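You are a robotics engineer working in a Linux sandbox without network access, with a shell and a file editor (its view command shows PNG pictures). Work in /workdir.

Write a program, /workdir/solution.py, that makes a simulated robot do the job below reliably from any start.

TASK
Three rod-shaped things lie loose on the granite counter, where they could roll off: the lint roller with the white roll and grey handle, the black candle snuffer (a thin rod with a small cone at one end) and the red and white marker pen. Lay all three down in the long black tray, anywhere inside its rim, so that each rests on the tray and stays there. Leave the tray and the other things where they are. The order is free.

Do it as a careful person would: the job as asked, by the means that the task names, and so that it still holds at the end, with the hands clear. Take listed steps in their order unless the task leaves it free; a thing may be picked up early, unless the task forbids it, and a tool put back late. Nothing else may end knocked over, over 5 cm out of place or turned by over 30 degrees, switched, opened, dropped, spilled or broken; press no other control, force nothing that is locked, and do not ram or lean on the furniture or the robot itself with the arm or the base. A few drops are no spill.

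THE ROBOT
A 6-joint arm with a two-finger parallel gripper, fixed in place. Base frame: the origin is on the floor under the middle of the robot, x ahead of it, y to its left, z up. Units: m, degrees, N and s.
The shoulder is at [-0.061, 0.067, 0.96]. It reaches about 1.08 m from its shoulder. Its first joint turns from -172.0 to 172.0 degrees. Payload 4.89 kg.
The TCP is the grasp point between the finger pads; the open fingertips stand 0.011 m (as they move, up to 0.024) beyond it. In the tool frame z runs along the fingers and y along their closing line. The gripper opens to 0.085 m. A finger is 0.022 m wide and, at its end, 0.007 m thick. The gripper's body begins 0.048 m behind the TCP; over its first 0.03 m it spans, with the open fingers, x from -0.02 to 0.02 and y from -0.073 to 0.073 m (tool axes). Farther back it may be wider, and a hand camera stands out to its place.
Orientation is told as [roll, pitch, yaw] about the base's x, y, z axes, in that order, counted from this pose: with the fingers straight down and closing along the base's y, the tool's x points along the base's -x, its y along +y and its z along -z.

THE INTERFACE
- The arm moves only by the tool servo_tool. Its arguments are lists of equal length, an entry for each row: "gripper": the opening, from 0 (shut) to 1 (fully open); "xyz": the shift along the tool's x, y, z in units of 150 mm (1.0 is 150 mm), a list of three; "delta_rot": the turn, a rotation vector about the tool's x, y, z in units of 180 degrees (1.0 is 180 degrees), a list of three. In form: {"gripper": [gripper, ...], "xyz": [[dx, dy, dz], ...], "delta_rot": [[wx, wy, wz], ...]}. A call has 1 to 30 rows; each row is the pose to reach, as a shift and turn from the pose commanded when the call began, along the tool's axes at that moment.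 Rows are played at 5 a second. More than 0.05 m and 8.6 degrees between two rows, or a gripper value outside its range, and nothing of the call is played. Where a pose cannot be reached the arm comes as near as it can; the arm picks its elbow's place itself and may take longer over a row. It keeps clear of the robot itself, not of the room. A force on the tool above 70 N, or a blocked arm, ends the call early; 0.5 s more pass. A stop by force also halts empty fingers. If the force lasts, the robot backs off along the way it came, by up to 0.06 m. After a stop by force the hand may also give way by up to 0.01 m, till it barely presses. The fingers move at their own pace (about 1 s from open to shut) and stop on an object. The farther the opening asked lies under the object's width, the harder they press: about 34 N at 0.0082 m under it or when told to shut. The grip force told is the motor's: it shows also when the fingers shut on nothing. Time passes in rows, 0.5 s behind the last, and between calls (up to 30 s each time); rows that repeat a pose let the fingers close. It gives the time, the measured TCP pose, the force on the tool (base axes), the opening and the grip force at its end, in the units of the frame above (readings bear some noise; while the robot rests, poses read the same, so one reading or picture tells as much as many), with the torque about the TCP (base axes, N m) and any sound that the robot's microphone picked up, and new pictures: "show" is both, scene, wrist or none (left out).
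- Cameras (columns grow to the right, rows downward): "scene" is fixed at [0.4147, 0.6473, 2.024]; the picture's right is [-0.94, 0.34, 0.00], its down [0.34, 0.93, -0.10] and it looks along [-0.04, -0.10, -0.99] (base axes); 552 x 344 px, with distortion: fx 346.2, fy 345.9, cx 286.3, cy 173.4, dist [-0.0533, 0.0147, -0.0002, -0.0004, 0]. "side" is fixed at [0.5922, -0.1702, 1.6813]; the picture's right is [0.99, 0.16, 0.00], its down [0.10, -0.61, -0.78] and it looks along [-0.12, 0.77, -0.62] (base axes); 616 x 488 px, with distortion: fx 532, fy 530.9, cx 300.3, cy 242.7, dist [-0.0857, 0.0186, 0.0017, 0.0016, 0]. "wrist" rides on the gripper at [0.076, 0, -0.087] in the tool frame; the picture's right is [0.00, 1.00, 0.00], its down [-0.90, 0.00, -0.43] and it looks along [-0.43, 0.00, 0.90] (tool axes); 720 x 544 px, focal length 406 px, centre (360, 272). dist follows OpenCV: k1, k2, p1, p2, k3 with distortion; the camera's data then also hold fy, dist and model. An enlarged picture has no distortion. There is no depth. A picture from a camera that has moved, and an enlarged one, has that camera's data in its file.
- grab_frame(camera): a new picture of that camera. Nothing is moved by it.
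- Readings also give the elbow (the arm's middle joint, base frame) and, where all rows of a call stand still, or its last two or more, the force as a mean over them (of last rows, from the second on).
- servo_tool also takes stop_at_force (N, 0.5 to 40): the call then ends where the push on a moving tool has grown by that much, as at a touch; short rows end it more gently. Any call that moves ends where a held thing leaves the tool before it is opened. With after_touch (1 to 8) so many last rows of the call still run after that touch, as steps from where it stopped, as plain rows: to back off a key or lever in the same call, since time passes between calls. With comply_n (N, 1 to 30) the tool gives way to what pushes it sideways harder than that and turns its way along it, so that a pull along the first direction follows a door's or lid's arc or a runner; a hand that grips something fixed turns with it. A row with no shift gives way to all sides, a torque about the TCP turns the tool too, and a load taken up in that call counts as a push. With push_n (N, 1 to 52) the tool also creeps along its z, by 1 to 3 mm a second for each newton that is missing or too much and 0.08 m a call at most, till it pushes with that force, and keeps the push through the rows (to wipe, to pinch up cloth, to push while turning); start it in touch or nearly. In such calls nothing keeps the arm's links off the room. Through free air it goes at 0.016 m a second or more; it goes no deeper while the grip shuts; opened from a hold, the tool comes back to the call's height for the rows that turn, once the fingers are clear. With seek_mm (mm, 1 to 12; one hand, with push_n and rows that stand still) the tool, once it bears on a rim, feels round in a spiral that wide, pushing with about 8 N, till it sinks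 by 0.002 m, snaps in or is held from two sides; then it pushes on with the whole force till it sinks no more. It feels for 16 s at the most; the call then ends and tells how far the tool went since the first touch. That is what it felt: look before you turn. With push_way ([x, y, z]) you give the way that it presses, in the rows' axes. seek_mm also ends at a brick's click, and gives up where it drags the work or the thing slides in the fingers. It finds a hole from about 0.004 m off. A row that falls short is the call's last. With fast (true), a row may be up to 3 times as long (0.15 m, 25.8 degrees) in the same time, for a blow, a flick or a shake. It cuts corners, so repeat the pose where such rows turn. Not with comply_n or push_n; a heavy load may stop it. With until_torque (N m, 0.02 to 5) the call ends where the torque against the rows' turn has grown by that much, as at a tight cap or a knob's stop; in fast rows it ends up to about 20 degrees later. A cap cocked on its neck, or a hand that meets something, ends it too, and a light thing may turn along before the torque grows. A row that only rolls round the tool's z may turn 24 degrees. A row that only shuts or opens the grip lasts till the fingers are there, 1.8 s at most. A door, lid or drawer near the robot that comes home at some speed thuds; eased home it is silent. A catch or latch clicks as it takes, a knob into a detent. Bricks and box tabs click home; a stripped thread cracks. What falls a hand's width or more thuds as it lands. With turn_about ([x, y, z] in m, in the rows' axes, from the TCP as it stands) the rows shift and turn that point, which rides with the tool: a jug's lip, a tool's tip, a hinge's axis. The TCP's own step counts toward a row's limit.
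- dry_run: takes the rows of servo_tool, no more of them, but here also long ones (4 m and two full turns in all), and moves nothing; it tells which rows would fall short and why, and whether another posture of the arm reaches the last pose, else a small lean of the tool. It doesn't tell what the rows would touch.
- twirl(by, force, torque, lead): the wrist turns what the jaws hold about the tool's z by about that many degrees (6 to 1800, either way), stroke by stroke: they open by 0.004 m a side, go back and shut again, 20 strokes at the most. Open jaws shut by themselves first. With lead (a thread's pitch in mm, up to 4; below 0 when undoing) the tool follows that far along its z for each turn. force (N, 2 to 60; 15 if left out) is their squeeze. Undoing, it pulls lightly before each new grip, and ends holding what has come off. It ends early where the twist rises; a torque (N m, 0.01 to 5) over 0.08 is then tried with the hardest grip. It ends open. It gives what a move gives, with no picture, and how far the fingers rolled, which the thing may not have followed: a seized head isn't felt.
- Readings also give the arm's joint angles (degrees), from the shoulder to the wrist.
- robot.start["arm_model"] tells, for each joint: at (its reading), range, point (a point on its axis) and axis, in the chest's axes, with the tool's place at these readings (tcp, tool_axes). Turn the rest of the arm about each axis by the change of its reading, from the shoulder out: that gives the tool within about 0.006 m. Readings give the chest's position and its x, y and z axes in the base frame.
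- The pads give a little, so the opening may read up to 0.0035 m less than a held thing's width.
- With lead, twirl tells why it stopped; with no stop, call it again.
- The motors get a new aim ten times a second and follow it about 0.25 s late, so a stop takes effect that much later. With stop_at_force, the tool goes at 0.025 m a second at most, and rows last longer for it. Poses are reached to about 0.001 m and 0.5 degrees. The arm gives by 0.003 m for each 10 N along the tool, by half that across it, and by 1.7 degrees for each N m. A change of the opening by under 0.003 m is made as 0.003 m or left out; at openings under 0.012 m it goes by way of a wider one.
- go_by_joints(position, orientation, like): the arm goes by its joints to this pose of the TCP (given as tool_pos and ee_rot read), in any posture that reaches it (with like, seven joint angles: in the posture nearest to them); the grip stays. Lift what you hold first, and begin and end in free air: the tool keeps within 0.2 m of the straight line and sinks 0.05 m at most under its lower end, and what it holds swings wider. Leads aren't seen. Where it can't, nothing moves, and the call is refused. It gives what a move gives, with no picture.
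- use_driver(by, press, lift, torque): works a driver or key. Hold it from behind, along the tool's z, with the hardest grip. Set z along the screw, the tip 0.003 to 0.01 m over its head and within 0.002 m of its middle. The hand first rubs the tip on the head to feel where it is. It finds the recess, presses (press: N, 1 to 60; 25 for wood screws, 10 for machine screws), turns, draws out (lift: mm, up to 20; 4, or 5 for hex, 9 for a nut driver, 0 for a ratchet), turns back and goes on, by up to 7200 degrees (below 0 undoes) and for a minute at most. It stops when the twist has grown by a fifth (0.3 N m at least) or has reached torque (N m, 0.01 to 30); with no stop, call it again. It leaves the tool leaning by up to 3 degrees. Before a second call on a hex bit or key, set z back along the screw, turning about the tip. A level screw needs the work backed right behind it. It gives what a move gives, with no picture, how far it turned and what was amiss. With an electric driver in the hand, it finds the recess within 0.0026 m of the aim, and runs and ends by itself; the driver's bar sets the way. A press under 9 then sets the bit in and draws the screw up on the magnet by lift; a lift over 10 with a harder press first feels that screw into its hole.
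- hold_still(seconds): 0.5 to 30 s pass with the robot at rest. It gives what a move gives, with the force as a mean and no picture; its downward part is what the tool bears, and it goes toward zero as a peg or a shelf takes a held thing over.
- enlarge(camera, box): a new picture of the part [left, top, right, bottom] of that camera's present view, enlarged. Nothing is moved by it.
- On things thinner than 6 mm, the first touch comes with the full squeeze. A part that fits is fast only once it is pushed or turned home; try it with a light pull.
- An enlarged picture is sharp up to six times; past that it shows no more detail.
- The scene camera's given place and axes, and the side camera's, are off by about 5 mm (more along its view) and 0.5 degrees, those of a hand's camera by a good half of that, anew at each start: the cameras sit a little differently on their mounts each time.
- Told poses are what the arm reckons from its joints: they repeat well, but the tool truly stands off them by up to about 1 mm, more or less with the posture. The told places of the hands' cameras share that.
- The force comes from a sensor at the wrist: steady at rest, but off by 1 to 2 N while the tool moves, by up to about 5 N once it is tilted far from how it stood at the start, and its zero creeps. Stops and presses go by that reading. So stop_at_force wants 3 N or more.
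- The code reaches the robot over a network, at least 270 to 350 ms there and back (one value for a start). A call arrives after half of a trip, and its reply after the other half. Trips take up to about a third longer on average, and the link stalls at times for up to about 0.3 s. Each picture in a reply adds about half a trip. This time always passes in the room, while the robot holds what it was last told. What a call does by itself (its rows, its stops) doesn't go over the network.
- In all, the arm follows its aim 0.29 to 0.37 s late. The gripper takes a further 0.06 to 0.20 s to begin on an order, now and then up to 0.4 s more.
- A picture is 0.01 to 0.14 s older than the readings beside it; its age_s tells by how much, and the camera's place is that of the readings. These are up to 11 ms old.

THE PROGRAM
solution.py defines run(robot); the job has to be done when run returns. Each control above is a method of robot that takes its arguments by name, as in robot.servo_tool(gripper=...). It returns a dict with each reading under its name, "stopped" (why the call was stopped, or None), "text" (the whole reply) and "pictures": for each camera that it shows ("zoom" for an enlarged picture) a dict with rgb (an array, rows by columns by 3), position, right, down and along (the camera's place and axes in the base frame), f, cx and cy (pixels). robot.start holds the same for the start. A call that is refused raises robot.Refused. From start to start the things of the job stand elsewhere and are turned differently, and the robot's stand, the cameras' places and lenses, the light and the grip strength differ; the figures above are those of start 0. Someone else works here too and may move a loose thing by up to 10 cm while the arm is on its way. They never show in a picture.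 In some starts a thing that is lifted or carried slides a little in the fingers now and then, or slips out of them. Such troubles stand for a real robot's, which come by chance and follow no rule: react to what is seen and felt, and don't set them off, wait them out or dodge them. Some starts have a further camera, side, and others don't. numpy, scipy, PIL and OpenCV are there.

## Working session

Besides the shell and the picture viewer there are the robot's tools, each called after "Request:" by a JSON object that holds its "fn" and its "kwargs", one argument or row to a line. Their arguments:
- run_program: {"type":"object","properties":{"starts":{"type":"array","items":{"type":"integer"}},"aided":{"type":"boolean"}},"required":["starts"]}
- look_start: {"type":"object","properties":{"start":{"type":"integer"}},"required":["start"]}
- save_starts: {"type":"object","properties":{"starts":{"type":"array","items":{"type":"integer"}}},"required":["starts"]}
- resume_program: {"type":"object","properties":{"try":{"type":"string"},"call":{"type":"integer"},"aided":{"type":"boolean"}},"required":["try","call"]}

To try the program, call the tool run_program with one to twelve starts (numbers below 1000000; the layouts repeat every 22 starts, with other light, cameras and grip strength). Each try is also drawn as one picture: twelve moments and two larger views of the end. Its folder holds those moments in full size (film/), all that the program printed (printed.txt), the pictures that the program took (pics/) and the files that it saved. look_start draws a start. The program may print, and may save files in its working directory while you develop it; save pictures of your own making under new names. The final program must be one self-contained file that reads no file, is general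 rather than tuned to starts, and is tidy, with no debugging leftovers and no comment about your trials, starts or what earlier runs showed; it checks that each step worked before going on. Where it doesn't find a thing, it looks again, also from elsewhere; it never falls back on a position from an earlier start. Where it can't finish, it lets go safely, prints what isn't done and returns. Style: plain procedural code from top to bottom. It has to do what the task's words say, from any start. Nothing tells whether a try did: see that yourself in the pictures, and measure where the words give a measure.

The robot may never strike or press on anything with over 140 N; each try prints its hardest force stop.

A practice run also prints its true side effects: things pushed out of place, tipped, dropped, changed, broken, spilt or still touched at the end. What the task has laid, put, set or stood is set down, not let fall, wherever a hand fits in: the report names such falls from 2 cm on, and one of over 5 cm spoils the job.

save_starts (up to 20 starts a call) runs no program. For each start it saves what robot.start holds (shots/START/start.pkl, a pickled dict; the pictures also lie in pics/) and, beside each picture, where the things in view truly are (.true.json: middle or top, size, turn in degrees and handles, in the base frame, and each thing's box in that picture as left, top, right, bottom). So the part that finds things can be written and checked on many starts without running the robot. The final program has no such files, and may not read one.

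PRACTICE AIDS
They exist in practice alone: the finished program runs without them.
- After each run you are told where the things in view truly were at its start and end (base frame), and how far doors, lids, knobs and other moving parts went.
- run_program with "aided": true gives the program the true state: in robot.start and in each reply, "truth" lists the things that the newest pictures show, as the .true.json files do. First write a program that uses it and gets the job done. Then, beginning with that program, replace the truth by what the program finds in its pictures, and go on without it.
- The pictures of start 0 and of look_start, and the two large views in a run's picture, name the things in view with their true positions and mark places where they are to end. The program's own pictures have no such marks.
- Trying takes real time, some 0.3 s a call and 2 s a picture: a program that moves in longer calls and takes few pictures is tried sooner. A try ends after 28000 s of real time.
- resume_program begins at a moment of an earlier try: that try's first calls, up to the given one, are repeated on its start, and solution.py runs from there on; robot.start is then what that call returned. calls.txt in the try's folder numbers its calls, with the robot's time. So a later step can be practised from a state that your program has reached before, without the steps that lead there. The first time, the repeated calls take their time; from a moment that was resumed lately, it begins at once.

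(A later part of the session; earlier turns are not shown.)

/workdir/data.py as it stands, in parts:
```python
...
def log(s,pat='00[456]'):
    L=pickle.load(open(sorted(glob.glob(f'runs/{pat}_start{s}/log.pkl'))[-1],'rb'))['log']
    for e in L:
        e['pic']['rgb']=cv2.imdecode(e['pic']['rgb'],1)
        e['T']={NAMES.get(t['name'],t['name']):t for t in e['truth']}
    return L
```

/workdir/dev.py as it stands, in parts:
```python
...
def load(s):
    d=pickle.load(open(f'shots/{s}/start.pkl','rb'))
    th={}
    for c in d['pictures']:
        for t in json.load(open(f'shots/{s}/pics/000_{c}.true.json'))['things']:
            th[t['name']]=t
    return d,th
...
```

```bash
cd /workdir && cat src/c_see.py && cat src/e_move.py && cat src/x_aided.py
```

```text
# ---------------------------------------------------------------- seeing
# A view is a camera's place and lens with maps of its picture at several scales. The channels of
# a map are: the likelihood of each colour, the doubled direction of the edges, and what is unhidden.
# A probe is (point, direction, radius, channel): a spot on a thing where a colour or an edge shows.


def camera_of(picture, mount=np.zeros(6)):
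    """The picture's camera, corrected by the shift and turn with which it sits on its mount."""
    axes = np.array([picture["right"], picture["down"], picture["along"]]).T
    return {"position": picture["position"] + axes @ mount[:3],
            "axes": axes @ Rotation.from_rotvec(mount[3:]).as_matrix(),
            "f": picture["f"], "centre": np.array([picture["cx"], picture["cy"]])}


def project(camera, points):
    seen = (points - camera["position"]) @ camera["axes"]
    return seen[..., :2] / np.maximum(seen[..., 2:], 0.01) * camera["f"] + camera["centre"]


def onto_counter(camera, pixels):
    rays = np.c_[(pixels - camera["centre"]) / camera["f"], np.ones(len(pixels))] @ camera["axes"].T
    return camera["position"] + rays * (COUNTER_Z - camera["position"][2]) / rays[:, 2:]


def log_colours(picture):
    rgb = np.asarray(picture["rgb"], np.float32)
    if picture.get("dist") is not None:
        lens = [np.array([[picture["f"], 0, picture["cx"]], [0, fy, picture["cy"]], [0, 0, 1]])
                for fy in (picture["fy"], picture["f"])]
        rgb = cv2.undistort(rgb, lens[0], np.array(picture["dist"]), None, lens[1])
    return np.log(cv2.GaussianBlur(rgb, (0, 0), 0.9) + 10)


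def shades(logs):
    return np.stack([logs[..., 1], logs[..., 0] - logs[..., 1], logs[..., 1] - logs[..., 2]], -1)


def finger_mask(camera, pose, gap, shape):
    """One where the picture is clear of the fingers, else zero."""
    mask = np.ones(shape, np.float32)
    for side in (-1, 1):
        corners = [[x, side * (gap / 2 + out), z] for x in (-0.014, 0.014)
                   for out, z in ((-0.001, tip_depth(gap) + 0.002), (0.011, tip_depth(gap)), (-0.001, -0.07), (0.06, -0.06))]
        pixels = project(camera, pose[:3] + corners @ tool_axes(pose).T)
        cv2.fillConvexPoly(mask, cv2.convexHull(pixels.astype(np.int32)), 0)
    return mask


def view_of(picture, granite, mount=np.zeros(6)):
    camera, logs = camera_of(picture, mount), log_colours(picture)
    shade = shades(logs) - granite.astype(np.float32)
    odds = np.stack([np.exp(-0.5 * (((shade - np.float32(middle)) / np.float32(spread)) ** 2).sum(-1))
                     for middle, spread in COLOURS.values()], -1)
    dx, dy = (cv2.Sobel(logs, cv2.CV_32F, *order, scale=1 / 8) for order in ((1, 0), (0, 1)))
    thin = cv2.Canny((1000 * dx).astype(np.int16), (1000 * dy).astype(np.int16), 15, 15, L2gradient=True) > 0
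    xx, xy, yy = (dx * dx).mean(-1), (dx * dy).mean(-1), (dy * dy).mean(-1)
    edges = np.stack([yy - xx, -2 * xy], -1) * (thin / (xx + yy + 0.05 ** 2))[..., None]
    clear = np.ones(thin.shape, np.float32)
    if "pose" in picture:
        clear = finger_mask(camera, picture["pose"], picture["gap"], thin.shape)
    around = cv2.medianBlur((40 * logs[..., 0]).astype(np.uint8), 91) / np.float32(40)
    dark = np.clip((around - logs[..., 0]) / 0.3, 0, 1)
    level = np.dstack([odds / (odds.sum(-1, keepdims=True) + 0.005), dark, edges, np.ones_like(clear)]) * clear[..., None]
    maps = []
    for scale in range(5):
        maps.append(cv2.GaussianBlur(level, (0, 0), 1.0))
        maps[-1][..., EDGE:EDGE + 2] *= 2.5 * 1.6 ** scale
        maps[-1][[0, -1]], maps[-1][:, [0, -1]] = 0, 0
        level = cv2.pyrDown(level)
    return dict(camera, maps=maps)


def line_probes(start, end, shows, spacing, radii=(0, 0)):
    start, end = np.array(start, float), np.array(end, float)
    count = int(np.linalg.norm(end - start) / spacing) + 1
    return [[*(start + share * (end - start)), *unit(end - start), radii[0] + share * (radii[1] - radii[0]), CHANNELS.index(shows)]
            for share in (np.arange(count) + 0.5) / count]


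def ring_probes(centre, axis, radius, spacing):
    """Probes round the end of a part; of a lying part only the upper side shows."""
    across = np.array([0.0, 1.0, 0.0])
    third = np.cross(axis, across)
    reach = np.pi if abs(axis[2]) > 0.7 else 0.3 * np.pi
    count = int(2 * reach * radius / spacing) + 1
    return [[*(centre + radius * (np.cos(angle) * third + np.sin(angle) * across)),
             *(np.cos(angle) * across - np.sin(angle) * third), 0, EDGE]
            for angle in reach * ((2 * np.arange(count) + 1) / count - 1)]


def probes_of(name, spacing):
    probes = []
    if name == "counter":
        probes += line_probes((-0.5, 0, 0), (SIDE_WALL, 0, 0), "edge", 6 * spacing)
        probes += line_probes((SIDE_WALL, 0, 0), (SIDE_WALL, SHELF_FRONT, 0), "edge", 2 * spacing)
        probes += line_probes((-BAY, BACK_WALL, 0), (BAY, BACK_WALL, 0), "edge", 6 * spacing)
        probes += line_probes((SIDE_WALL, 0, 0.03), (SIDE_WALL, SHELF_FRONT, 0.03), "wood", 4 * spacing)
        probes += line_probes((-0.5, 0.03, -0.1), (SIDE_WALL, 0.03, -0.1), "wood", 8 * spacing)
        for y in (0.015, 0.18, 0.35, 0.48):
            probes += line_probes((-BAY + 0.015, y, 0), (BAY - 0.015, y, 0), "granite", 8 * spacing)
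        for side in (-1, 1):
            inner, outer = side * BAY, side * (BAY + POST)
            probes += line_probes((inner, SHELF_FRONT, 0), (inner, BACK_WALL, 0), "edge", 3 * spacing)
            probes += line_probes((inner, SHELF_FRONT, 0), (outer, SHELF_FRONT, 0), "edge", spacing)
            for x, shows in ((inner, "edge"), ((inner + outer) / 2, "wood"), (outer, "edge")):
                probes += line_probes((x, SHELF_FRONT, 0), (x, SHELF_FRONT, 0.25), shows, 3 * spacing)
    elif name == "tray":
        length, width = TRAY_OUTER - 0.001
        for side in (-1, 1):
            for shows, out, z in (("edge", 0, TRAY_RIM), ("black", -0.025, TRAY_FLOOR), ("granite", 0.015, 0)):
                x, y = length + out, width + out
                probes += line_probes((0.02 - x, side * y, z), (x - 0.02, side * y, z), shows, 3 * spacing)
                probes += line_probes((side * x, 0.02 - y, z), (side * x, y - 0.02, z), shows, spacing)
    else:
        for start, end, first, last, colour in parts_of(name):
            for shows, share in (("edge", -1), ("edge", 1), (colour, -0.5), (colour, 0.5)):
                probes += line_probes(start, end, shows, spacing, (share * first, share * last))
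            for centre, radius in ((start, first), (end, last)):
                probes += ring_probes(centre, unit(end - start), radius, spacing / 2) if radius > 0.004 else []
    return np.array(probes, np.float32)


def likeness(probes, places, views, blur):
    """How well the probes match the views at each of the places: about 0 by chance and 1 at best."""
    edge, channel = probes[:, 7] == EDGE, probes[:, 7].astype(int)
    axes = axes_of(places).astype(np.float32)
    found, seen = np.zeros((2, len(places), len(probes)), np.float32)
    for view in views:
        turn = np.float32(view["axes"].T) @ axes
        origin = np.float32((places[:, :3] - view["position"]) @ view["axes"])
        x, y, z = (turn @ probes[:, :3].T + origin[..., None]).transpose(1, 0, 2)
        a, b, c = (turn @ probes[:, 3:6].T).transpose(1, 0, 2)
        u, v, w = b * z - c * y, c * x - a * z, a * y - b * x
        out = probes[:, 6] / np.sqrt(u * u + v * v + w * w + 1e-12)
        pixel = np.median(np.linalg.norm(origin[::1 + len(origin) // 50], axis=1)) / view["f"]
        scale = int(np.clip(round(np.log2(blur / pixel)), 0, len(view["maps"]) - 1))
        maps = view["maps"][scale]
        zoom = np.float32(view["f"] / 2 ** scale) / np.maximum(z + out * w, 0.001)
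        column, row = np.float32(view["centre"] / 2 ** scale + 0.5)
        column = np.clip((x + out * u) * zoom + column, 0, maps.shape[1] - 1).astype(np.int32)
        row = np.clip((y + out * v) * zoom + row, 0, maps.shape[0] - 1).astype(np.int32)
        at, maps = (row * maps.shape[1] + column) * maps.shape[2], maps.ravel()
        value = maps[at + channel]
        along = (value * (v * v - u * u) - maps[at + EDGE + 1] * 2 * u * v) / (u * u + v * v + 1e-12)
        found += np.where(edge, np.minimum(along, 1), value)
        seen += maps[at + EDGE + 2]
    return sum(found[:, kind].sum(1) / (seen[:, kind].sum(1) + 0.3 * kind.sum()) for kind in (edge, ~edge))


def best_apart(places, scores, count, apart):
    """The best of the places, no two of them nearer to each other than this."""
    order, chosen = np.argsort(-scores)[:60 * count], []
    ends = placed(places[order], [[-0.08, 0, 0], [0.08, 0, 0.03]])
    free = np.ones(len(order), bool)
    while free.any() and len(chosen) < count:
        chosen.append(free.argmax())
        free &= np.linalg.norm(ends - ends[chosen[-1]], axis=-1).max(-1) > apart
    return places[order[chosen]]


def climb(name, places, views, freedom, stages):
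    """Improve the places by ever smaller random steps; gives the best one and its likeness."""
    random = np.random.default_rng(0)
    for blur, count in stages:
        probes = probes_of(name, 0.006 + 1.5 * blur)
        places = best_apart(places, likeness(probes, places, views, blur), count, 2 * blur)
        for size in np.repeat([1.2, 0.7, 0.35], 1 + np.count_nonzero(freedom) // 4) * blur:
            steps = size * np.array(freedom) * random.normal(size=(30, 6))
            steps[0] = 0
            tries = np.concatenate([placed(places, steps[:, :3]), places[:, None, 3:] + steps[:, 3:]], -1)
            tries[..., 2] = places[:, None, 2] + steps[:, 2]
            scores = likeness(probes, tries.reshape(-1, 6), views, blur).reshape(len(places), -1)
            places = tries[np.arange(len(places)), scores.argmax(1)]
    return places[scores.max(1).argmax()], scores.max()


def spread_over(frame, xs, ys, yaws, rest=(0, 0, 0)):
    """Places at all these coordinates and yaws of the frame, resting on it in this way."""
    x, y, yaw = np.reshape(np.meshgrid(xs, ys, yaws), (3, -1))
    return np.c_[placed(frame, np.c_[x, y, 0 * x + rest[0]]), frame[3] + yaw, np.tile(rest[1:], (len(x), 1))]


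def search(name, places, views, count=40):
    """The most promising of a great many places."""
    probes = probes_of(name, 0.04)
    scores = [likeness(probes, places[i:i + 2000], views, 0.008) for i in range(0, len(places), 2000)]
    return best_apart(places, np.concatenate(scores), count, 0.02)


# ---------------------------------------------------------------- moving


def hand_pose(job):
    reading = job["reading"]
    yaw, roll, pitch = Rotation.from_euler("xyz", reading["ee_rot"], degrees=True).as_euler("ZXY")
    bearing = reading["joint angles"][0] * DEG
    return np.r_[reading["tool_pos"], bearing + wrap(yaw - bearing), roll, pitch]


def play(job, poses, gaps, **options):
    """Send the poses as rows; tells whether all of them were played."""
    gaps = np.broadcast_to(gaps, len(poses))
    for first in range(0, len(poses), 30):
        here, rows = hand_pose(job), poses[first:first + 30]
        axes = tool_axes(here)
        job["reading"] = job["robot"].servo_tool(
            gripper=(gaps[first:first + 30] / FULL_GAP).tolist(),
            xyz=((rows[:, :3] - here[:3]) @ axes / 0.15).tolist(),
            delta_rot=(Rotation.from_matrix(axes.T @ tool_axes(rows)).as_rotvec() / np.pi).tolist(),
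            **options)
        if job["reading"]["stopped"]:
            return False
    return True


def move(job, goal, gap, step=0.04, **options):
    """Go straight to the goal, starting and ending softly, by at most this step in a row."""
    start = hand_pose(job)
    turn = np.linalg.norm(goal[3:] - start[3:]) + abs(goal[4:] - start[4:]).max()
    rows = max(np.linalg.norm(goal[:3] - start[:3]) / step, turn / (7.5 * DEG))
    speeds = np.ones(int(rows) + 3)
    speeds[[0, -1]], speeds[[1, -2]] = 0.3, 0.7
    shares = np.r_[np.cumsum(speeds) / speeds.sum(), 1]
    return play(job, start + shares[:, None] * (goal - start), gap, **options)


def follow(job, route, gap, step=0.04):
    return all(abs(pose - hand_pose(job)).max() < 0.004 or move(job, pose, gap, step) for pose in route)


def set_gap(job, gaps):
    """Stand still and take the fingers through these openings."""
    play(job, np.tile(hand_pose(job), (len(gaps), 1)), np.array(gaps))


def travel(job, world, goal):
    """Take the open, empty hand to the goal; tells whether it got there."""
    route = plan_route(world, hand_pose(job), goal, FULL_GAP)
    return bool(route) and follow(job, route, FULL_GAP)


def lookout(world, x, y, height, yaw, pitch):
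    """A pose of the hand from which to look, given in the counter's frame."""
    counter = world["counter"]
    return np.r_[placed(counter, [[x, y, height]])[0], counter[3] + (90 + yaw) * DEG, 0, pitch * DEG]

import pickle
np.set_printoptions(precision=4, suppress=True, linewidth=200)
NAMES = {"long black tray": "tray", "tall cookie tin": "cookie tin", "pottery penguin": "penguin"}
LOG = []


def say(job, *a):
    r = job["reading"]
    print(f"[{r['time_s']}] gap {r['finger_gap']} F {r['contact_force']} M {r['moment']} stop {r['stopped']}", *a)


def look(job, world, tag):
    r = job["robot"].grab_frame(camera="wrist")
    p = dict(r["pictures"]["wrist"]); p["rgb"] = cv2.imencode(".png", p["rgb"])[1]
    LOG.append(dict(tag=tag, pic=p, truth=r["truth"], pose=hand_pose(job), gap=job["reading"]["finger_gap"]))
    for t in r["truth"]:
        n = NAMES.get(t["name"], t["name"])
        if n in RODS + STANDING + ["tray"]:
            new = np.array([*t["centre"][:2], COUNTER_Z if t["foot_top_z"][0] < 0.936 else COUNTER_Z + TRAY_FLOOR, t["yaw"] * DEG, 0])
            if n in world and np.linalg.norm(new[:2] - world[n][:2]) > 0.002:
                print("   ", tag, n, "moved", (new - world[n])[:2], round(wrap(new[3] - world[n][3]) / DEG), t["foot_top_z"], t["tilt"])
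            world[n] = new
    return r["truth"]


def in_tray(world, name):
    b = balls_of(name)
    q = local(world["tray"], placed(world[name], b[:, :3]))
    return bool((abs(q[:, :2]) + 0.5 * b[:, 3:] < TRAY_INNER).all())


def run(robot):
    job = {"robot": robot, "reading": robot.start}
    t = [t for t in robot.start["truth"] if t["name"] == "black tray"][0]
    S = np.sqrt(.5)
    a, d = (t["top"][0] - t["top"][1]) * S, (t["top"][0] + t["top"][1]) * S
    if abs(t["yaw"] + 45) > 5:
        a, d = 0.2, 0.8
    a -= .294; d -= .073
    world = {"counter": np.array([(a + d) * S, (d - a) * S, COUNTER_Z, -45 * DEG, 0])}
    views = [(0.1, -0.02, 0.29, 0, -12), (-0.06, -0.02, 0.27, 25, -10), (0.24, -0.02, 0.27, -25, -10)]
    try:
        for v in views:
            print(travel(job, world, lookout(world, *v)), job["reading"]["joint angles"])
            look(job, world, "survey")
        for attempt in range(9):
            left = [n for n in RODS if not in_tray(world, n)]
            if not left:
                break
            for name in left:
                later = [n for n in left if n != name]
                plan = plan_transfer(world, name, list_grips(world, name), later)
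                if plan:
                    break
            else:
                print("NO PLAN"); break
            print("==", name, plan["grip"], plan["pose"], plan["goal"])
            if not travel(job, world, backed_off(plan["pose"], HOVER)):
                say(job, "no travel"); continue
            before = world[name]
            look(job, world, "hover " + name)
            if np.linalg.norm(world[name][:2] - before[:2]) > 0.003:
                continue
            set_gap(job, [plan["gap"]])
            move(job, backed_off(plan["pose"], 0.05), plan["gap"])
            ok = move(job, plan["pose"], plan["gap"], 0.005, stop_at_force=6)
            say(job, "down", hand_pose(job) - plan["pose"])
            look(job, world, "down " + name)
            set_gap(job, [0, 0])
            say(job, "shut", job["reading"]["gripper_force"])
            print([t for t in look(job, world, "shut " + name) if t["name"] == name])
            width = width_at(name, plan["grip"][0])
            held = abs(job["reading"]["finger_gap"] - width) < max(0.3 * width, 0.003)
            for pose in plan["route"]:
                if held:
                    held = follow(job, [pose], 0, 0.025)
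                    say(job, "carry")
            print([t for t in look(job, world, "above " + name) if t["name"] == name])
            if held:
                held = move(job, raised(plan["goal"], 0.005), 0, 0.005, stop_at_force=4)
                say(job, "near", hand_pose(job) - plan["goal"])
                if held:
                    move(job, raised(plan["goal"], -0.006), 0, 0.001, stop_at_force=3)
                    say(job, "touch", hand_pose(job) - plan["goal"])
                print([t for t in look(job, world, "touch " + name) if t["name"] == name])
            gap = release_gap(width)
            set_gap(job, [gap, gap])
            say(job, "open")
            move(job, backed_off(hand_pose(job), 0.05), gap, 0.015)
            set_gap(job, [FULL_GAP])
            world[name] = plan["slot"]
            look(job, world, "laid " + name)
            for v in views[2:0:-1]:
                travel(job, world, lookout(world, *v))
                look(job, world, "round")
    finally:
        pickle.dump(dict(log=LOG, counter=world["counter"]), open("log.pkl", "wb"))
```

```bash
cd /workdir && cat src/d_plan.py && cat dev.py data.py w5.py t_see.py w11.py
```

```text
# ---------------------------------------------------------------- planning


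def between(corners):
    """Poses at short steps along straight legs through the corners."""
    legs = []
    for start, goal in zip(corners, corners[1:]):
        steps = max(np.linalg.norm(goal[:3] - start[:3]) / 0.012, abs(goal[3:] - start[3:]).max() / (5 * DEG))
        legs.append(np.linspace(start, goal, int(steps) + 2))
    return np.vstack(legs)


def plan_route(world, start, goal, gap, without=(), load=None):
    """The poses to pass on the way to the goal, straight or by a detour; None if there is no way."""
    prisms = obstacles(world, without)
    wanted = min(0.008, robot_room(np.array([start, goal]), gap, prisms, load).min() - 0.001)
    if robot_room(between([start, goal]), gap, prisms, load).min() >= wanted:
        return [goal]
    shifts = np.array(list(itertools.product((0, -0.06, 0.06), (0, -0.04, 0.04, -0.1, -0.2), (0, 0.03, 0.07, 0.15))))
    shifts = turned(world["counter"], shifts[np.argsort(np.linalg.norm(shifts, axis=1) + 3 * shifts[:, 2])])
    routes = []
    for shift, way, turns in itertools.product(shifts, (0.5, 0.25, 0.75, 0.05, 0.95), ((0, 0), (1, 1), (0, 1))):
        vias = [start + np.array([way] * 3 + [turn] * 3) * (goal - start) + np.r_[shift, 0, 0, 0] for turn in turns]
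        if load is None or local(world["counter"], vias[0][:3])[1] > 0.04:
            routes.append([start, *vias, goal])
    routes = np.array(routes).reshape(-1, 4, 6)
    for share, leg in itertools.product((0.5, 0.8, 0.2), (1, 0, 2)):
        if len(routes):
            poses = routes[:, leg] + share * (routes[:, leg + 1] - routes[:, leg])
            routes = routes[robot_room(poses, gap, prisms, load) >= wanted]
    for route in routes[:40]:
        if robot_room(between(route), gap, prisms, load).min() >= wanted:
            return list(route[1:])
    return None


def width_at(name, spot):
    return 2 * axis_at(name, 0.0, spot)[2]


def release_gap(width):
    return max(width + 0.009, 0.014)


def grip_poses(name, places, grips):
    """The hand's poses that hold the rod at the places (n, 5) by the grips (n, 5) of one spot."""
    places, grips = np.broadcast_arrays(np.atleast_2d(places), np.atleast_2d(grips))
    _, yaw, roll, pitch, setback = grips.T
    point, way, _ = axis_at(name, places[0, 4], grips[0, 0])
    point = placed(places, [point])[:, 0]
    square = np.arctan2(way[1], way[0]) + np.arcsin(np.tan(np.arcsin(way[2])) * np.tan(roll) * np.cos(yaw))
    ahead = np.arctan2(point[:, 1], point[:, 0])
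    yaw = ahead + wrap(places[:, 3] + square + yaw - ahead)
    return backed_off(np.c_[point, yaw, roll, pitch], setback[:, None])


def load_of(name, place, pose):
    """The balls of the rod in the tool frame, when the hand at this pose holds it at this place."""
    balls = balls_of(name, place[4])
    balls[:, :3] = (placed(place, balls[:, :3]) - pose[:3]) @ tool_axes(pose)
    return balls


def list_grips(world, name, without=()):
    """Distinct ways to take the rod, the best first: dicts of cost, grip, opening, pose and load."""
    place, others = world[name], obstacles(world, [name, *without])
    found = []
    for spot, spare in itertools.product(SPOTS[name], (0.018, 0.009)):
        width = width_at(name, spot)
        gap = max(width + spare, 0.014)
        grips = np.array(list(itertools.product([spot], (0, np.pi), ROLLS, PITCHES, [0])))
        poses = grip_poses(name, place, grips)
        drop = np.maximum(tip_drop(poses, gap), tip_drop(poses, width))
        setback = (drop + TIP_CLEARANCE + place[2] - poses[:, 2]) / -tool_axes(poses)[:, 2, 2]
        grips[:, 4] = np.maximum(setback, tip_depth(width) - 0.018)
        bite = np.maximum(tip_depth(width) - grips[:, 4], 1e-4)
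        poses = grip_poses(name, place, grips)
        free = np.min([robot_room(backed_off(poses, back), gap, others) for back in (0, 0.02, 0.045)]
                      + [robot_room(backed_off(poses, HOVER), FULL_GAP, others),
                         robot_room(raised(poses, CARRY_HEIGHTS[0]), width, others),
                         room(on_hand(poses, hand_balls(gap)), prisms_of(name, place))], 0)
        cost = (tightness(free) + 25 * abs(spot - SPOTS[name][0]) + 60 * (0.018 - spare) + 0.006 / bite
                + 3 * grips[:, 2] ** 2 + 2 * grips[:, 3] ** 2)
        found += [{"cost": cost[i], "grip": grips[i], "gap": gap, "pose": poses[i]}
                  for i in np.flatnonzero((free > LEAST_ROOM) & (bite > 0.0025))]
    distinct = []
    for way in sorted(found, key=lambda way: way["cost"]):
        if len(distinct) < 24 and all(abs(way["grip"] - other["grip"]).dot([0, 1, 1.2, 1, 0]) > 0.16 for other in distinct):
            distinct.append(dict(way, load=load_of(name, place, way["pose"])))
    return distinct


def list_slots(world, name, others):
    """Places for the rod in the tray, its balls and the fingertips' at each, and what each place costs."""
    now = world[name]
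    balls = balls_of(name, now[4])
    reach = TRAY_INNER[0] - (abs(balls[:, 0]) + balls[:, 3]).max() - 0.012
    grid = np.array(list(itertools.product(np.linspace(-reach, reach, 5), np.linspace(-0.03, 0.03, 11),
                                           (0, np.pi), np.array([-6, -3, 0, 3, 6]) * DEG)))
    slots = np.c_[placed(world["tray"], np.c_[grid[:, :2], np.full(len(grid), TRAY_FLOOR)]),
                  world["tray"][3] + grid[:, 2] + grid[:, 3], np.full(len(grid), now[4])]
    (x, y, z), _, radius = axis_at(name, now[4], SPOTS[name][0])
    balls = np.vstack([balls] + [[x, y + side * (radius + 0.005), z, 0.008] for side in (-1, 1)])
    balls = np.concatenate([placed(slots, balls[:, :3]), np.tile(balls[:, 3:], (len(slots), 1, 1))], -1)
    free = room(balls, others)
    cost = tightness(free)
    if name == "lint roller":
        cost -= 2 * np.linalg.norm(slots[:, :2] - now[:2], axis=1)
    fit = free >= min(0.006, free.max() - 0.002)
    return slots[fit], balls[fit].astype(np.float32), cost[fit]


def list_layings(world, name, ways, others):
    """What it costs to lay the rod in each slot by each way of holding it, and the hand's pose for that."""
    slots, balls, slot_cost = list_slots(world, name, others)
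    held, costs, poses = [], [], []
    for way in ways:
        spot, yaw, roll, pitch, setback = way["grip"]
        width = width_at(name, spot)
        for laid_roll in [roll] if name == "candle snuffer" else sorted({roll, 0.0, -roll}):
            pose = grip_poses(name, slots, [spot, yaw, laid_roll, pitch, setback])
            free = np.minimum(robot_room(pose, release_gap(width), others, way["load"]),
                              robot_room(raised(pose, CARRY_HEIGHTS[1]), width, others))
            cost = way["cost"] + slot_cost + tightness(free) + 3 * laid_roll ** 2 + 0.3 * abs(pose[:, 3] - way["pose"][3])
            held.append(way)
            costs.append(np.where(free > LEAST_ROOM, cost, NO_WAY))
            poses.append(pose)
    return {"slots": slots, "balls": balls, "ways": held, "costs": np.array(costs), "poses": np.array(poses)}


def cost_of_the_rest(layings):
    """For each slot of the first rod, the cost of the best way to lay the later rods beside it."""
    total = np.zeros([len(laying["slots"]) for laying in layings], np.float32)
    for i, later in enumerate(layings[1:], 1):
        total += later["costs"].min(0).reshape([-1 if k == i else 1 for k in range(len(layings))])
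        xs, ys, _, radii = np.moveaxis(later["balls"], -1, 0)
        for j, earlier in enumerate(layings[:i]):
            apart = np.ones((total.shape[j], total.shape[i]), np.float32)
            for x, y, _, radius in earlier["balls"][:, :-2].transpose(1, 2, 0)[..., None, None]:
                apart = np.minimum(apart, (np.sqrt((x - xs) ** 2 + (y - ys) ** 2) - radius - radii).min(-1))
            total += tightness(apart).reshape([total.shape[k] if k in (i, j) else 1 for k in range(len(layings))])
    return total.reshape(len(total), -1).min(1)


def plan_carry(world, name, way, goal):
    """The lowest clear route for the held rod to a pose right above the goal; None if there is none."""
    others, start, load = obstacles(world, [name]), way["pose"], way["load"]
    width = width_at(name, way["grip"][0])
    underside = (on_hand(start[None], load)[0, :, 2] - load[:, 3]).min() - COUNTER_Z
    for height in CARRY_HEIGHTS:
        lifted, above = raised(start, max(height - underside, 0)), raised(goal, height - TRAY_FLOOR)
        lifts = robot_room(between([start, lifted]), width, others, load)
        sinks = robot_room(between([above, goal]), width, others, load)
        if lifts.min() < min(lifts[0], LEAST_ROOM) - 0.001 or sinks.min() < 0.001:
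            return None
        route = min(lifts[-1], sinks[0]) > 0.005 and plan_route(world, lifted, above, width, [name], load)
        if route:
            return [lifted] + route
    return None


def plan_transfer(world, name, ways, later):
    """The best of the ways to hold the rod, with its slot, route and last pose; None if none will do."""
    others = obstacles(world, [name, *later])
    layings = [list_layings(world, name, ways, others)] if ways else []
    for other in later:
        grips = list_grips(world, other, RODS)
        layings += [list_layings(world, other, grips, others)] if ways and grips else []
    if not layings:
        return None
    first = layings[0]
    costs = np.where(first["costs"] < NO_WAY, first["costs"] + cost_of_the_rest(layings), np.inf)
    plans = []
    for _ in range(25):
        row, slot = np.unravel_index(np.argmin(costs), costs.shape)
        if len(plans) == 4 or costs[row, slot] >= min([plan["cost"] for plan in plans], default=np.inf):
            break
        way, goal = first["ways"][row], first["poses"][row, slot]
        route = plan_carry(world, name, way, goal)
        if route:
            extra_height = max(pose[2] for pose in route) - goal[2] - CARRY_HEIGHTS[0]
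            plans.append(dict(way, cost=costs[row, slot] + 40 * max(extra_height, 0), slot=first["slots"][slot],
                              route=route, goal=goal))
        costs[row, abs(first["poses"][row] - goal).dot([1, 1, 0, 0.1, 0, 0]) < 0.06] = np.inf
    return min(plans, key=lambda plan: plan["cost"], default=None)
import pickle,json,os,cv2
import numpy as np
S=np.sqrt(.5)
def load(s):
    d=pickle.load(open(f'shots/{s}/start.pkl','rb'))
    th={}
    for c in d['pictures']:
        for t in json.load(open(f'shots/{s}/pics/000_{c}.true.json'))['things']:
            th[t['name']]=t
    return d,th
def proj(p,P):
    q=P-np.asarray(p['position'])
    z=q@np.asarray(p['along']); x=q@np.asarray(p['right'])/z; y=q@np.asarray(p['down'])/z
    if 'dist' in p and p['dist'] is not None:
        k1,k2,p1,p2,k3=p['dist']; r=x*x+y*y; g=1+k1*r+k2*r*r+k3*r**3
        x,y=x*g+2*p1*x*y+p2*(r+2*x*x), y*g+p1*(r+2*y*y)+2*p2*x*y
    return np.stack([p['cx']+p['f']*x,p['cy']+p.get('fy',p['f'])*y],-1)
def ad(x,y): return (x-y)*S,(x+y)*S
def xy(a,d): return (a+d)*S,(d-a)*S
def ortho(p,a0,a1,d0,d1,z,res):
    A,D=np.meshgrid(np.arange(a0,a1,res),np.arange(d1,d0,-res))
    X,Y=xy(A,D); uv=proj(p,np.stack([X,Y,np.full_like(X,z)],-1)).astype(np.float32)
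    return cv2.remap(p['rgb'],uv[...,0],uv[...,1],cv2.INTER_CUBIC)
def ref(s):
    d,th=load(s%22)
    if s%22==3: return REF3
    return ad(*th['black tray']['top'][:2])
REF3=(0.2,0.8)
import pickle,glob,cv2,numpy as np,dev
DEG=np.pi/180
COTT={0:(-.097,1.05),1:(.003,.95),2:(.003,.95),3:(-.047,1),4:(-.047,1.05),5:(-.097,.95),6:(.003,.95),7:(-.047,1),8:(-.047,.95),9:(.003,.95),10:(.003,1),11:(.003,1),12:(-.097,.95),13:(-.097,1),14:(.003,1),15:(.003,1.05),16:(-.047,1.05),17:(-.047,.95),18:(-.097,.95),19:(-.047,1.05),20:(-.047,1),21:(-.047,1)}
NAMES = {"long black tray": "tray", "tall cookie tin": "cookie tin", "pottery penguin": "penguin"}
def counter(s):
    a,d=COTT[s%22]; return np.array([*dev.xy(a-.026,d-.273),.934,-45*DEG,0,0])
def log(s,pat='00[456]'):
    L=pickle.load(open(sorted(glob.glob(f'runs/{pat}_start{s}/log.pkl'))[-1],'rb'))['log']
    for e in L:
        e['pic']['rgb']=cv2.imdecode(e['pic']['rgb'],1)
        e['T']={NAMES.get(t['name'],t['name']):t for t in e['truth']}
    return L
exec(''.join(open(f'src/{f}.py').read() for f in ('a_head','b_geom')))
import data,dev,pickle,time
np.set_printoptions(precision=2,suppress=True,linewidth=200)
def mounted(p,c):
    A=np.array([p['right'],p['down'],p['along']]).T
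    return dict(p,position=p['position']+A@c[:3],axes=A@Rotation.from_rotvec(c[3:6]).as_matrix(),f=p['f']*(1+(c[6] if len(c)>6 else 0)))
def project(v,P):
    q=(P-v['position'])@v['axes']; return q[...,:2]/q[...,2:]*v['f']+[v['cx'],v['cy']]
def back(v,uv):
    ray=np.c_[(uv-[v['cx'],v['cy']])/v['f'],np.ones(len(uv))]@v['axes'].T
    return v['position']+ray*((COUNTER_Z-v['position'][2])/ray[:,2:])
def matches(pics,counter):
    X,Y=np.meshgrid(np.arange(-.4,.55,.001),np.arange(0,.4,.001))
    P=placed(counter,np.stack([X,Y,0*X],-1).reshape(-1,3)).reshape(*X.shape,3)
    UV=[project(mounted(p,np.zeros(6)),P).astype(np.float32) for p in pics]
    O=[cv2.remap(np.log(cv2.cvtColor(p['rgb'],cv2.COLOR_RGB2GRAY).astype(np.float32)+8),uv,None,cv2.INTER_CUBIC,borderValue=3) for p,uv in zip(pics,UV)]
    O=[cv2.GaussianBlur(o,(0,0),1)-cv2.GaussianBlur(o,(0,0),6) for o in O]
    M=[]
    for i,j in itertools.combinations(range(len(pics)),2):
        A=[];B=[]
        for y in range(36,X.shape[0]-36,25):
          for x in range(36,X.shape[1]-36,25):
            T=O[i][y-16:y+17,x-16:x+17]
            if T.std()<.04 or T.std()>.3: continue
            m=cv2.matchTemplate(O[j][y-36:y+37,x-36:x+37],T,cv2.TM_CCOEFF_NORMED)
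            _,v,_,(u,k)=cv2.minMaxLoc(m)
            if v>.85 and 0<u<40 and 0<k<40:
                du=.5*(m[k,u-1]-m[k,u+1])/(m[k,u-1]-2*v+m[k,u+1]); dk=.5*(m[k-1,u]-m[k+1,u])/(m[k-1,u]-2*v+m[k+1,u])
                A.append(P[y,x]);B.append(P[y,x]+turned(counter,[[(u+du-20)*.001,(k+dk-20)*.001,0]])[0])
        if A: M.append((i,j,project(mounted(pics[i],np.zeros(6)),np.array(A)),project(mounted(pics[j],np.zeros(6)),np.array(B))))
    return M
def solve(pics,M,n=6):
    def f(c):
        V=[mounted(p,c) for p in pics]
        return np.concatenate([(back(V[i],A)-back(V[j],B))[:,:2].ravel() for i,j,A,B in M])*1000
    s=least_squares(f,np.zeros(n),loss='cauchy',f_scale=.5,x_scale=.003); return s.x,np.median(abs(s.fun))
if __name__=='__main__':
  C={}
  for s in range(22):
    L=data.log(s); c=data.counter(s)
    pics=[e['pic'] for e in L if e['tag'].split()[0] in('survey','hover','laid')]
    M=matches(pics,c); M3=[m for m in M if m[1]<3]
    a=solve(pics,M3); b=solve(pics,M); f=solve(pics,M,7)
    print(s,sum(len(m[2]) for m in M3),a[0]*1000,round(a[1],2),'|',sum(len(m[2]) for m in M),b[0]*1000,round(b[1],2),'|',f[0][[2,6]]*1000,round(f[1],2))
    C[s]=b[0]
  pickle.dump(C,open('v/cal.pkl','wb'))
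exec(''.join(open(f'src/{f}.py').read() for f in ('a_head','b_geom','c_see')))
import data,pickle,time
np.set_printoptions(precision=3,suppress=True,linewidth=200)
C=pickle.load(open('v/cal.pkl','rb'))
def true_place(n,t):
    lvl=.934 if n not in RODS or t['centre'][2]<{'marker pen':.945,'lint roller':.962,'candle snuffer':.958}[n] else .938
    return np.array([*t['centre'][:2],lvl+(RESTS[n][0][0] if n in RESTS else 0),t['yaw']*DEG,0,0])
def mk(s,e): return view_of(dict(e['pic'],pose=e['pose'],gap=e['gap']),GRANITE,C[s])
def maps_picture(v,sc=0):
    m=v['maps'][sc]; pal=np.array([[30,70,110],[0,160,255],[255,255,255],[150,150,150],[200,100,0],[120,0,120],[0,0,255],[0,255,0],[0,0,0]])
    a=(m[...,:EDGE]@pal).clip(0,255).astype(np.uint8)
    h=np.stack([(np.arctan2(m[...,EDGE+1],m[...,EDGE])/np.pi+1)*90,np.full(m.shape[:2],255),np.minimum(np.hypot(m[...,EDGE],m[...,EDGE+1]),1)*255],-1).astype(np.uint8)
    return [cv2.resize(q,(640,484),interpolation=cv2.INTER_AREA if sc==0 else cv2.INTER_NEAREST) for q in (a,cv2.cvtColor(h,cv2.COLOR_HSV2BGR))]
exec(open('t_see.py').read())
import sys
ST=[(.008,40),(.004,12),(.002,4),(.001,2)]
for s in map(int,sys.argv[1:]):
    L=data.log(s); c=data.counter(s); V=[mk(s,e) for e in L[:3]]; T={}
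    for e in L[:3]: T.update(e['T'])
    t=time.time()
    c0=c+[.01,-.01,0,.02,0,0]
    p,sc=climb('counter',search('counter',spread_over(c0,np.arange(-.3,.3,.01),np.arange(-.04,.041,.01),np.arange(-4,5)*DEG),V),V,[1,1,0,2,0,0],ST)
    out=f'{s:2d} ctr {sc:.2f} {local(c,p[:3])[:2]*1000} {(p[3]-c[3])/DEG:.1f}'
    for n in ['tray',*STANDING,*RODS]:
        yaws=[0] if n in STANDING else np.arange(0,180 if n=='tray' else 360,10)*DEG
        G=spread_over(c,np.arange(-.42,.55,.014),np.arange(0,.42,.014),yaws,RESTS.get(n,[(0,0,0)])[0])
        p,sc=climb(n,search(n,G,V),V,[1,1,0,0 if n in STANDING else 6 if n=='tray' else 12,0,0],ST)
        tp=true_place(n,T[n]); e=local(tp,p[:3])[:2]*1000; dy=wrap(p[3]-tp[3])
        if n=='tray': dy=wrap(2*dy)/2
        out+=f' | {n[:4]} {sc:.2f} {e[0]:.1f} {e[1]:.1f} '+('' if n in STANDING else f'{dy/DEG:.1f}')
    print(out,f'{time.time()-t:.1f}s',flush=True)
```

View /workdir/start0/pics/000_scene.png

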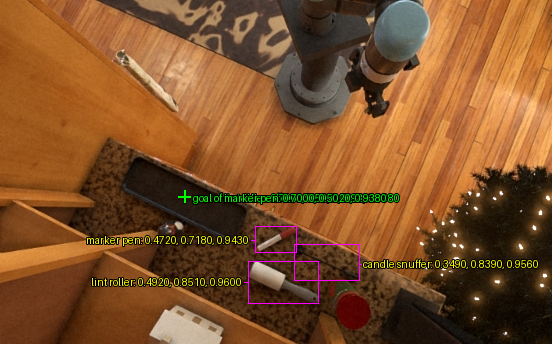

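```bash
cd /workdir && export OMP_NUM_THREADS=1 OPENBLAS_NUM_THREADS=1 && cat > q1.py <<'E'
import data,cv2,numpy as np,sys
rows=[]
for s in (0,11):
    L=data.log(s)
    rows.append(np.hstack([cv2.resize(e['pic']['rgb'][...,::-1],(640,484),interpolation=cv2.INTER_AREA) for e in L[:3]]))
cv2.imwrite('v/q1.png',np.vstack(rows))
E
python q1.py; cat w9.py; python -c "
import dev
d,th=dev.load(0)
print(d.keys()); 
for k,v in d['pictures'].items(): print(k,{a:b for a,b in v.items() if a!='rgb'})
for k,v in th.items(): print(v)
"
```

```text
exec(open('w5.py').read().split("if __name__")[0])
C=pickle.load(open('v/cal.pkl','rb'))
def show(s,k):
    L=data.log(s); e=L[k]; v=mounted(e['pic'],C[s]); im=(255*(v['rgb'][...,::-1]/255)**.6).astype(np.uint8).copy()
    im=cv2.resize(im,None,fx=1.33,fy=1.33,interpolation=cv2.INTER_CUBIC)
    def line(P,col=(255,255,0)):
        P=np.linspace(P[0],P[1],30); P=P[(P-v['position'])@v['axes'][:,2]>.03]
        for u in (project(v,P)+.5)*1.33-.5: cv2.circle(im,tuple(np.round(u).astype(int).tolist()),1,col,-1)
    c=data.counter(s)[:5]
    for a,b in [((-.6,0,0),(.584,0,0)),((.584,0,0),(.584,.204,0)),((.271,.204,0),(.331,.204,0)),((-.271,.204,0),(-.331,.204,0)),((.524,.204,0),(.584,.204,0)),((-.27,.509,0),(.27,.509,0))]+[((x,.204,0),(x,.204,.3)) for x in(-.331,-.271,.271,.331,.524)]+[((x,.204,0),(x,.509,0)) for x in(-.271,.271)]: line(placed(c,[a,b]))
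    t=e['T'].get('tray')
    if t:
        p=np.array([*t['centre'][:2],.934,t['yaw']*DEG,0]); q=placed(p,[[i*.2,j*.06,.022] for i,j in((1,1),(1,-1),(-1,-1),(-1,1),(1,1))])
        for i in range(4): line(q[i:i+2],(0,255,0))
    for n in PARTS:
        if n in e['T']:
            t=e['T'][n]; p=np.array([*t['centre'][:2],.934 if t['foot_top_z'][0]<.936 else .938,t['yaw']*DEG,0])
            for a,b,r0,r1,_ in parts_of(n):
                A,B=placed(p,[a,b]); o=unit(np.cross(B-A,A-v['position']))
                for sg in(-1,1): line([A+sg*r0*o,B+sg*r1*o],(255,0,255))
    for b in on_hand(e['pose'][None],np.vstack([finger_balls(e['gap']),hand_balls(e['gap'])[:5]]))[0]:
        z=(b[:3]-v['position'])@v['axes'][:,2]
        if z>.02: cv2.circle(im,tuple((project(v,b[:3])*1.33).astype(int).tolist()),int(b[3]*406*1.33/z),(0,255,255),1)
    return im
import sys
ims=[show(*map(int,a.split(':'))) for a in sys.argv[1:]]
cv2.imwrite('v/a.png',np.vstack([np.hstack(ims[i:i+2]) for i in range(0,len(ims),2)]))
dict_keys(['stopped', 'text', 'time_s', 'tool_pos', 'ee_rot', 'contact_force', 'moment', 'finger_gap', 'gripper_force', 'joint angles', 'elbow', 'chest position', 'chest axes', 'pictures', 'arm_model'])
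scene {'position': array([0.4147, 0.6473, 2.024 ]), 'right': array([-0.9392,  0.3434,  0.    ]), 'down': array([ 0.3415,  0.9342, -0.103 ]), 'along': array([-0.0354, -0.0968, -0.9947]), 'f': 346.2, 'cx': 286.3, 'cy': 173.4, 'fy': 345.9, 'dist': array([-0.0533,  0.0147, -0.0002, -0.0004,  0.    ]), 'model': 'radial', 'age_s': 0.027}
wrist {'position': array([0.0784, 0.4479, 1.3503]), 'right': array([-1.6e-03,  1.0e+00,  7.0e-04]), 'down': array([0.9022, 0.0012, 0.4313]), 'along': array([ 0.4313,  0.0014, -0.9022]), 'f': 406.1, 'cx': 360.0, 'cy': 272.0, 'age_s': 0.028}
side {'position': array([ 0.5922, -0.1702,  1.6813]), 'right': array([0.9877, 0.1563, 0.    ]), 'down': array([ 0.097 , -0.6127, -0.7843]), 'along': array([-0.1226,  0.7747, -0.6204]), 'f': 532.0, 'cx': 300.3, 'cy': 242.7, 'fy': 530.9, 'dist': array([-0.0857,  0.0186,  0.0017,  0.0016,  0.    ]), 'model': 'radial', 'age_s': 0.042}
{'name': 'candle snuffer', 'centre': [0.349, 0.839, 0.956], 'size': [0.218, 0.034, 0.045], 'yaw': -45.0, 'tilt': 0, 'foot_top_z': [0.933, 0.98], 'box': [239, 195, 294, 242]}
{'name': 'black tray', 'top': [0.7, 0.502, 0.938], 'size': [0.386, 0.106], 'yaw': -45.0}
{'name': 'lint roller', 'centre': [0.492, 0.851, 0.96], 'size': [0.217, 0.051, 0.051], 'yaw': -45.0, 'tilt': 0, 'foot_top_z': [0.934, 0.985], 'handles': [[0.452, 0.891, 0.96]], 'box': [295, 189, 364, 245]}
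{'name': 'marker pen', 'centre': [0.472, 0.718, 0.943], 'size': [0.135, 0.02, 0.018], 'yaw': -171.0, 'tilt': 0, 'foot_top_z': [0.934, 0.952], 'box': [278, 249, 340, 257]}
```

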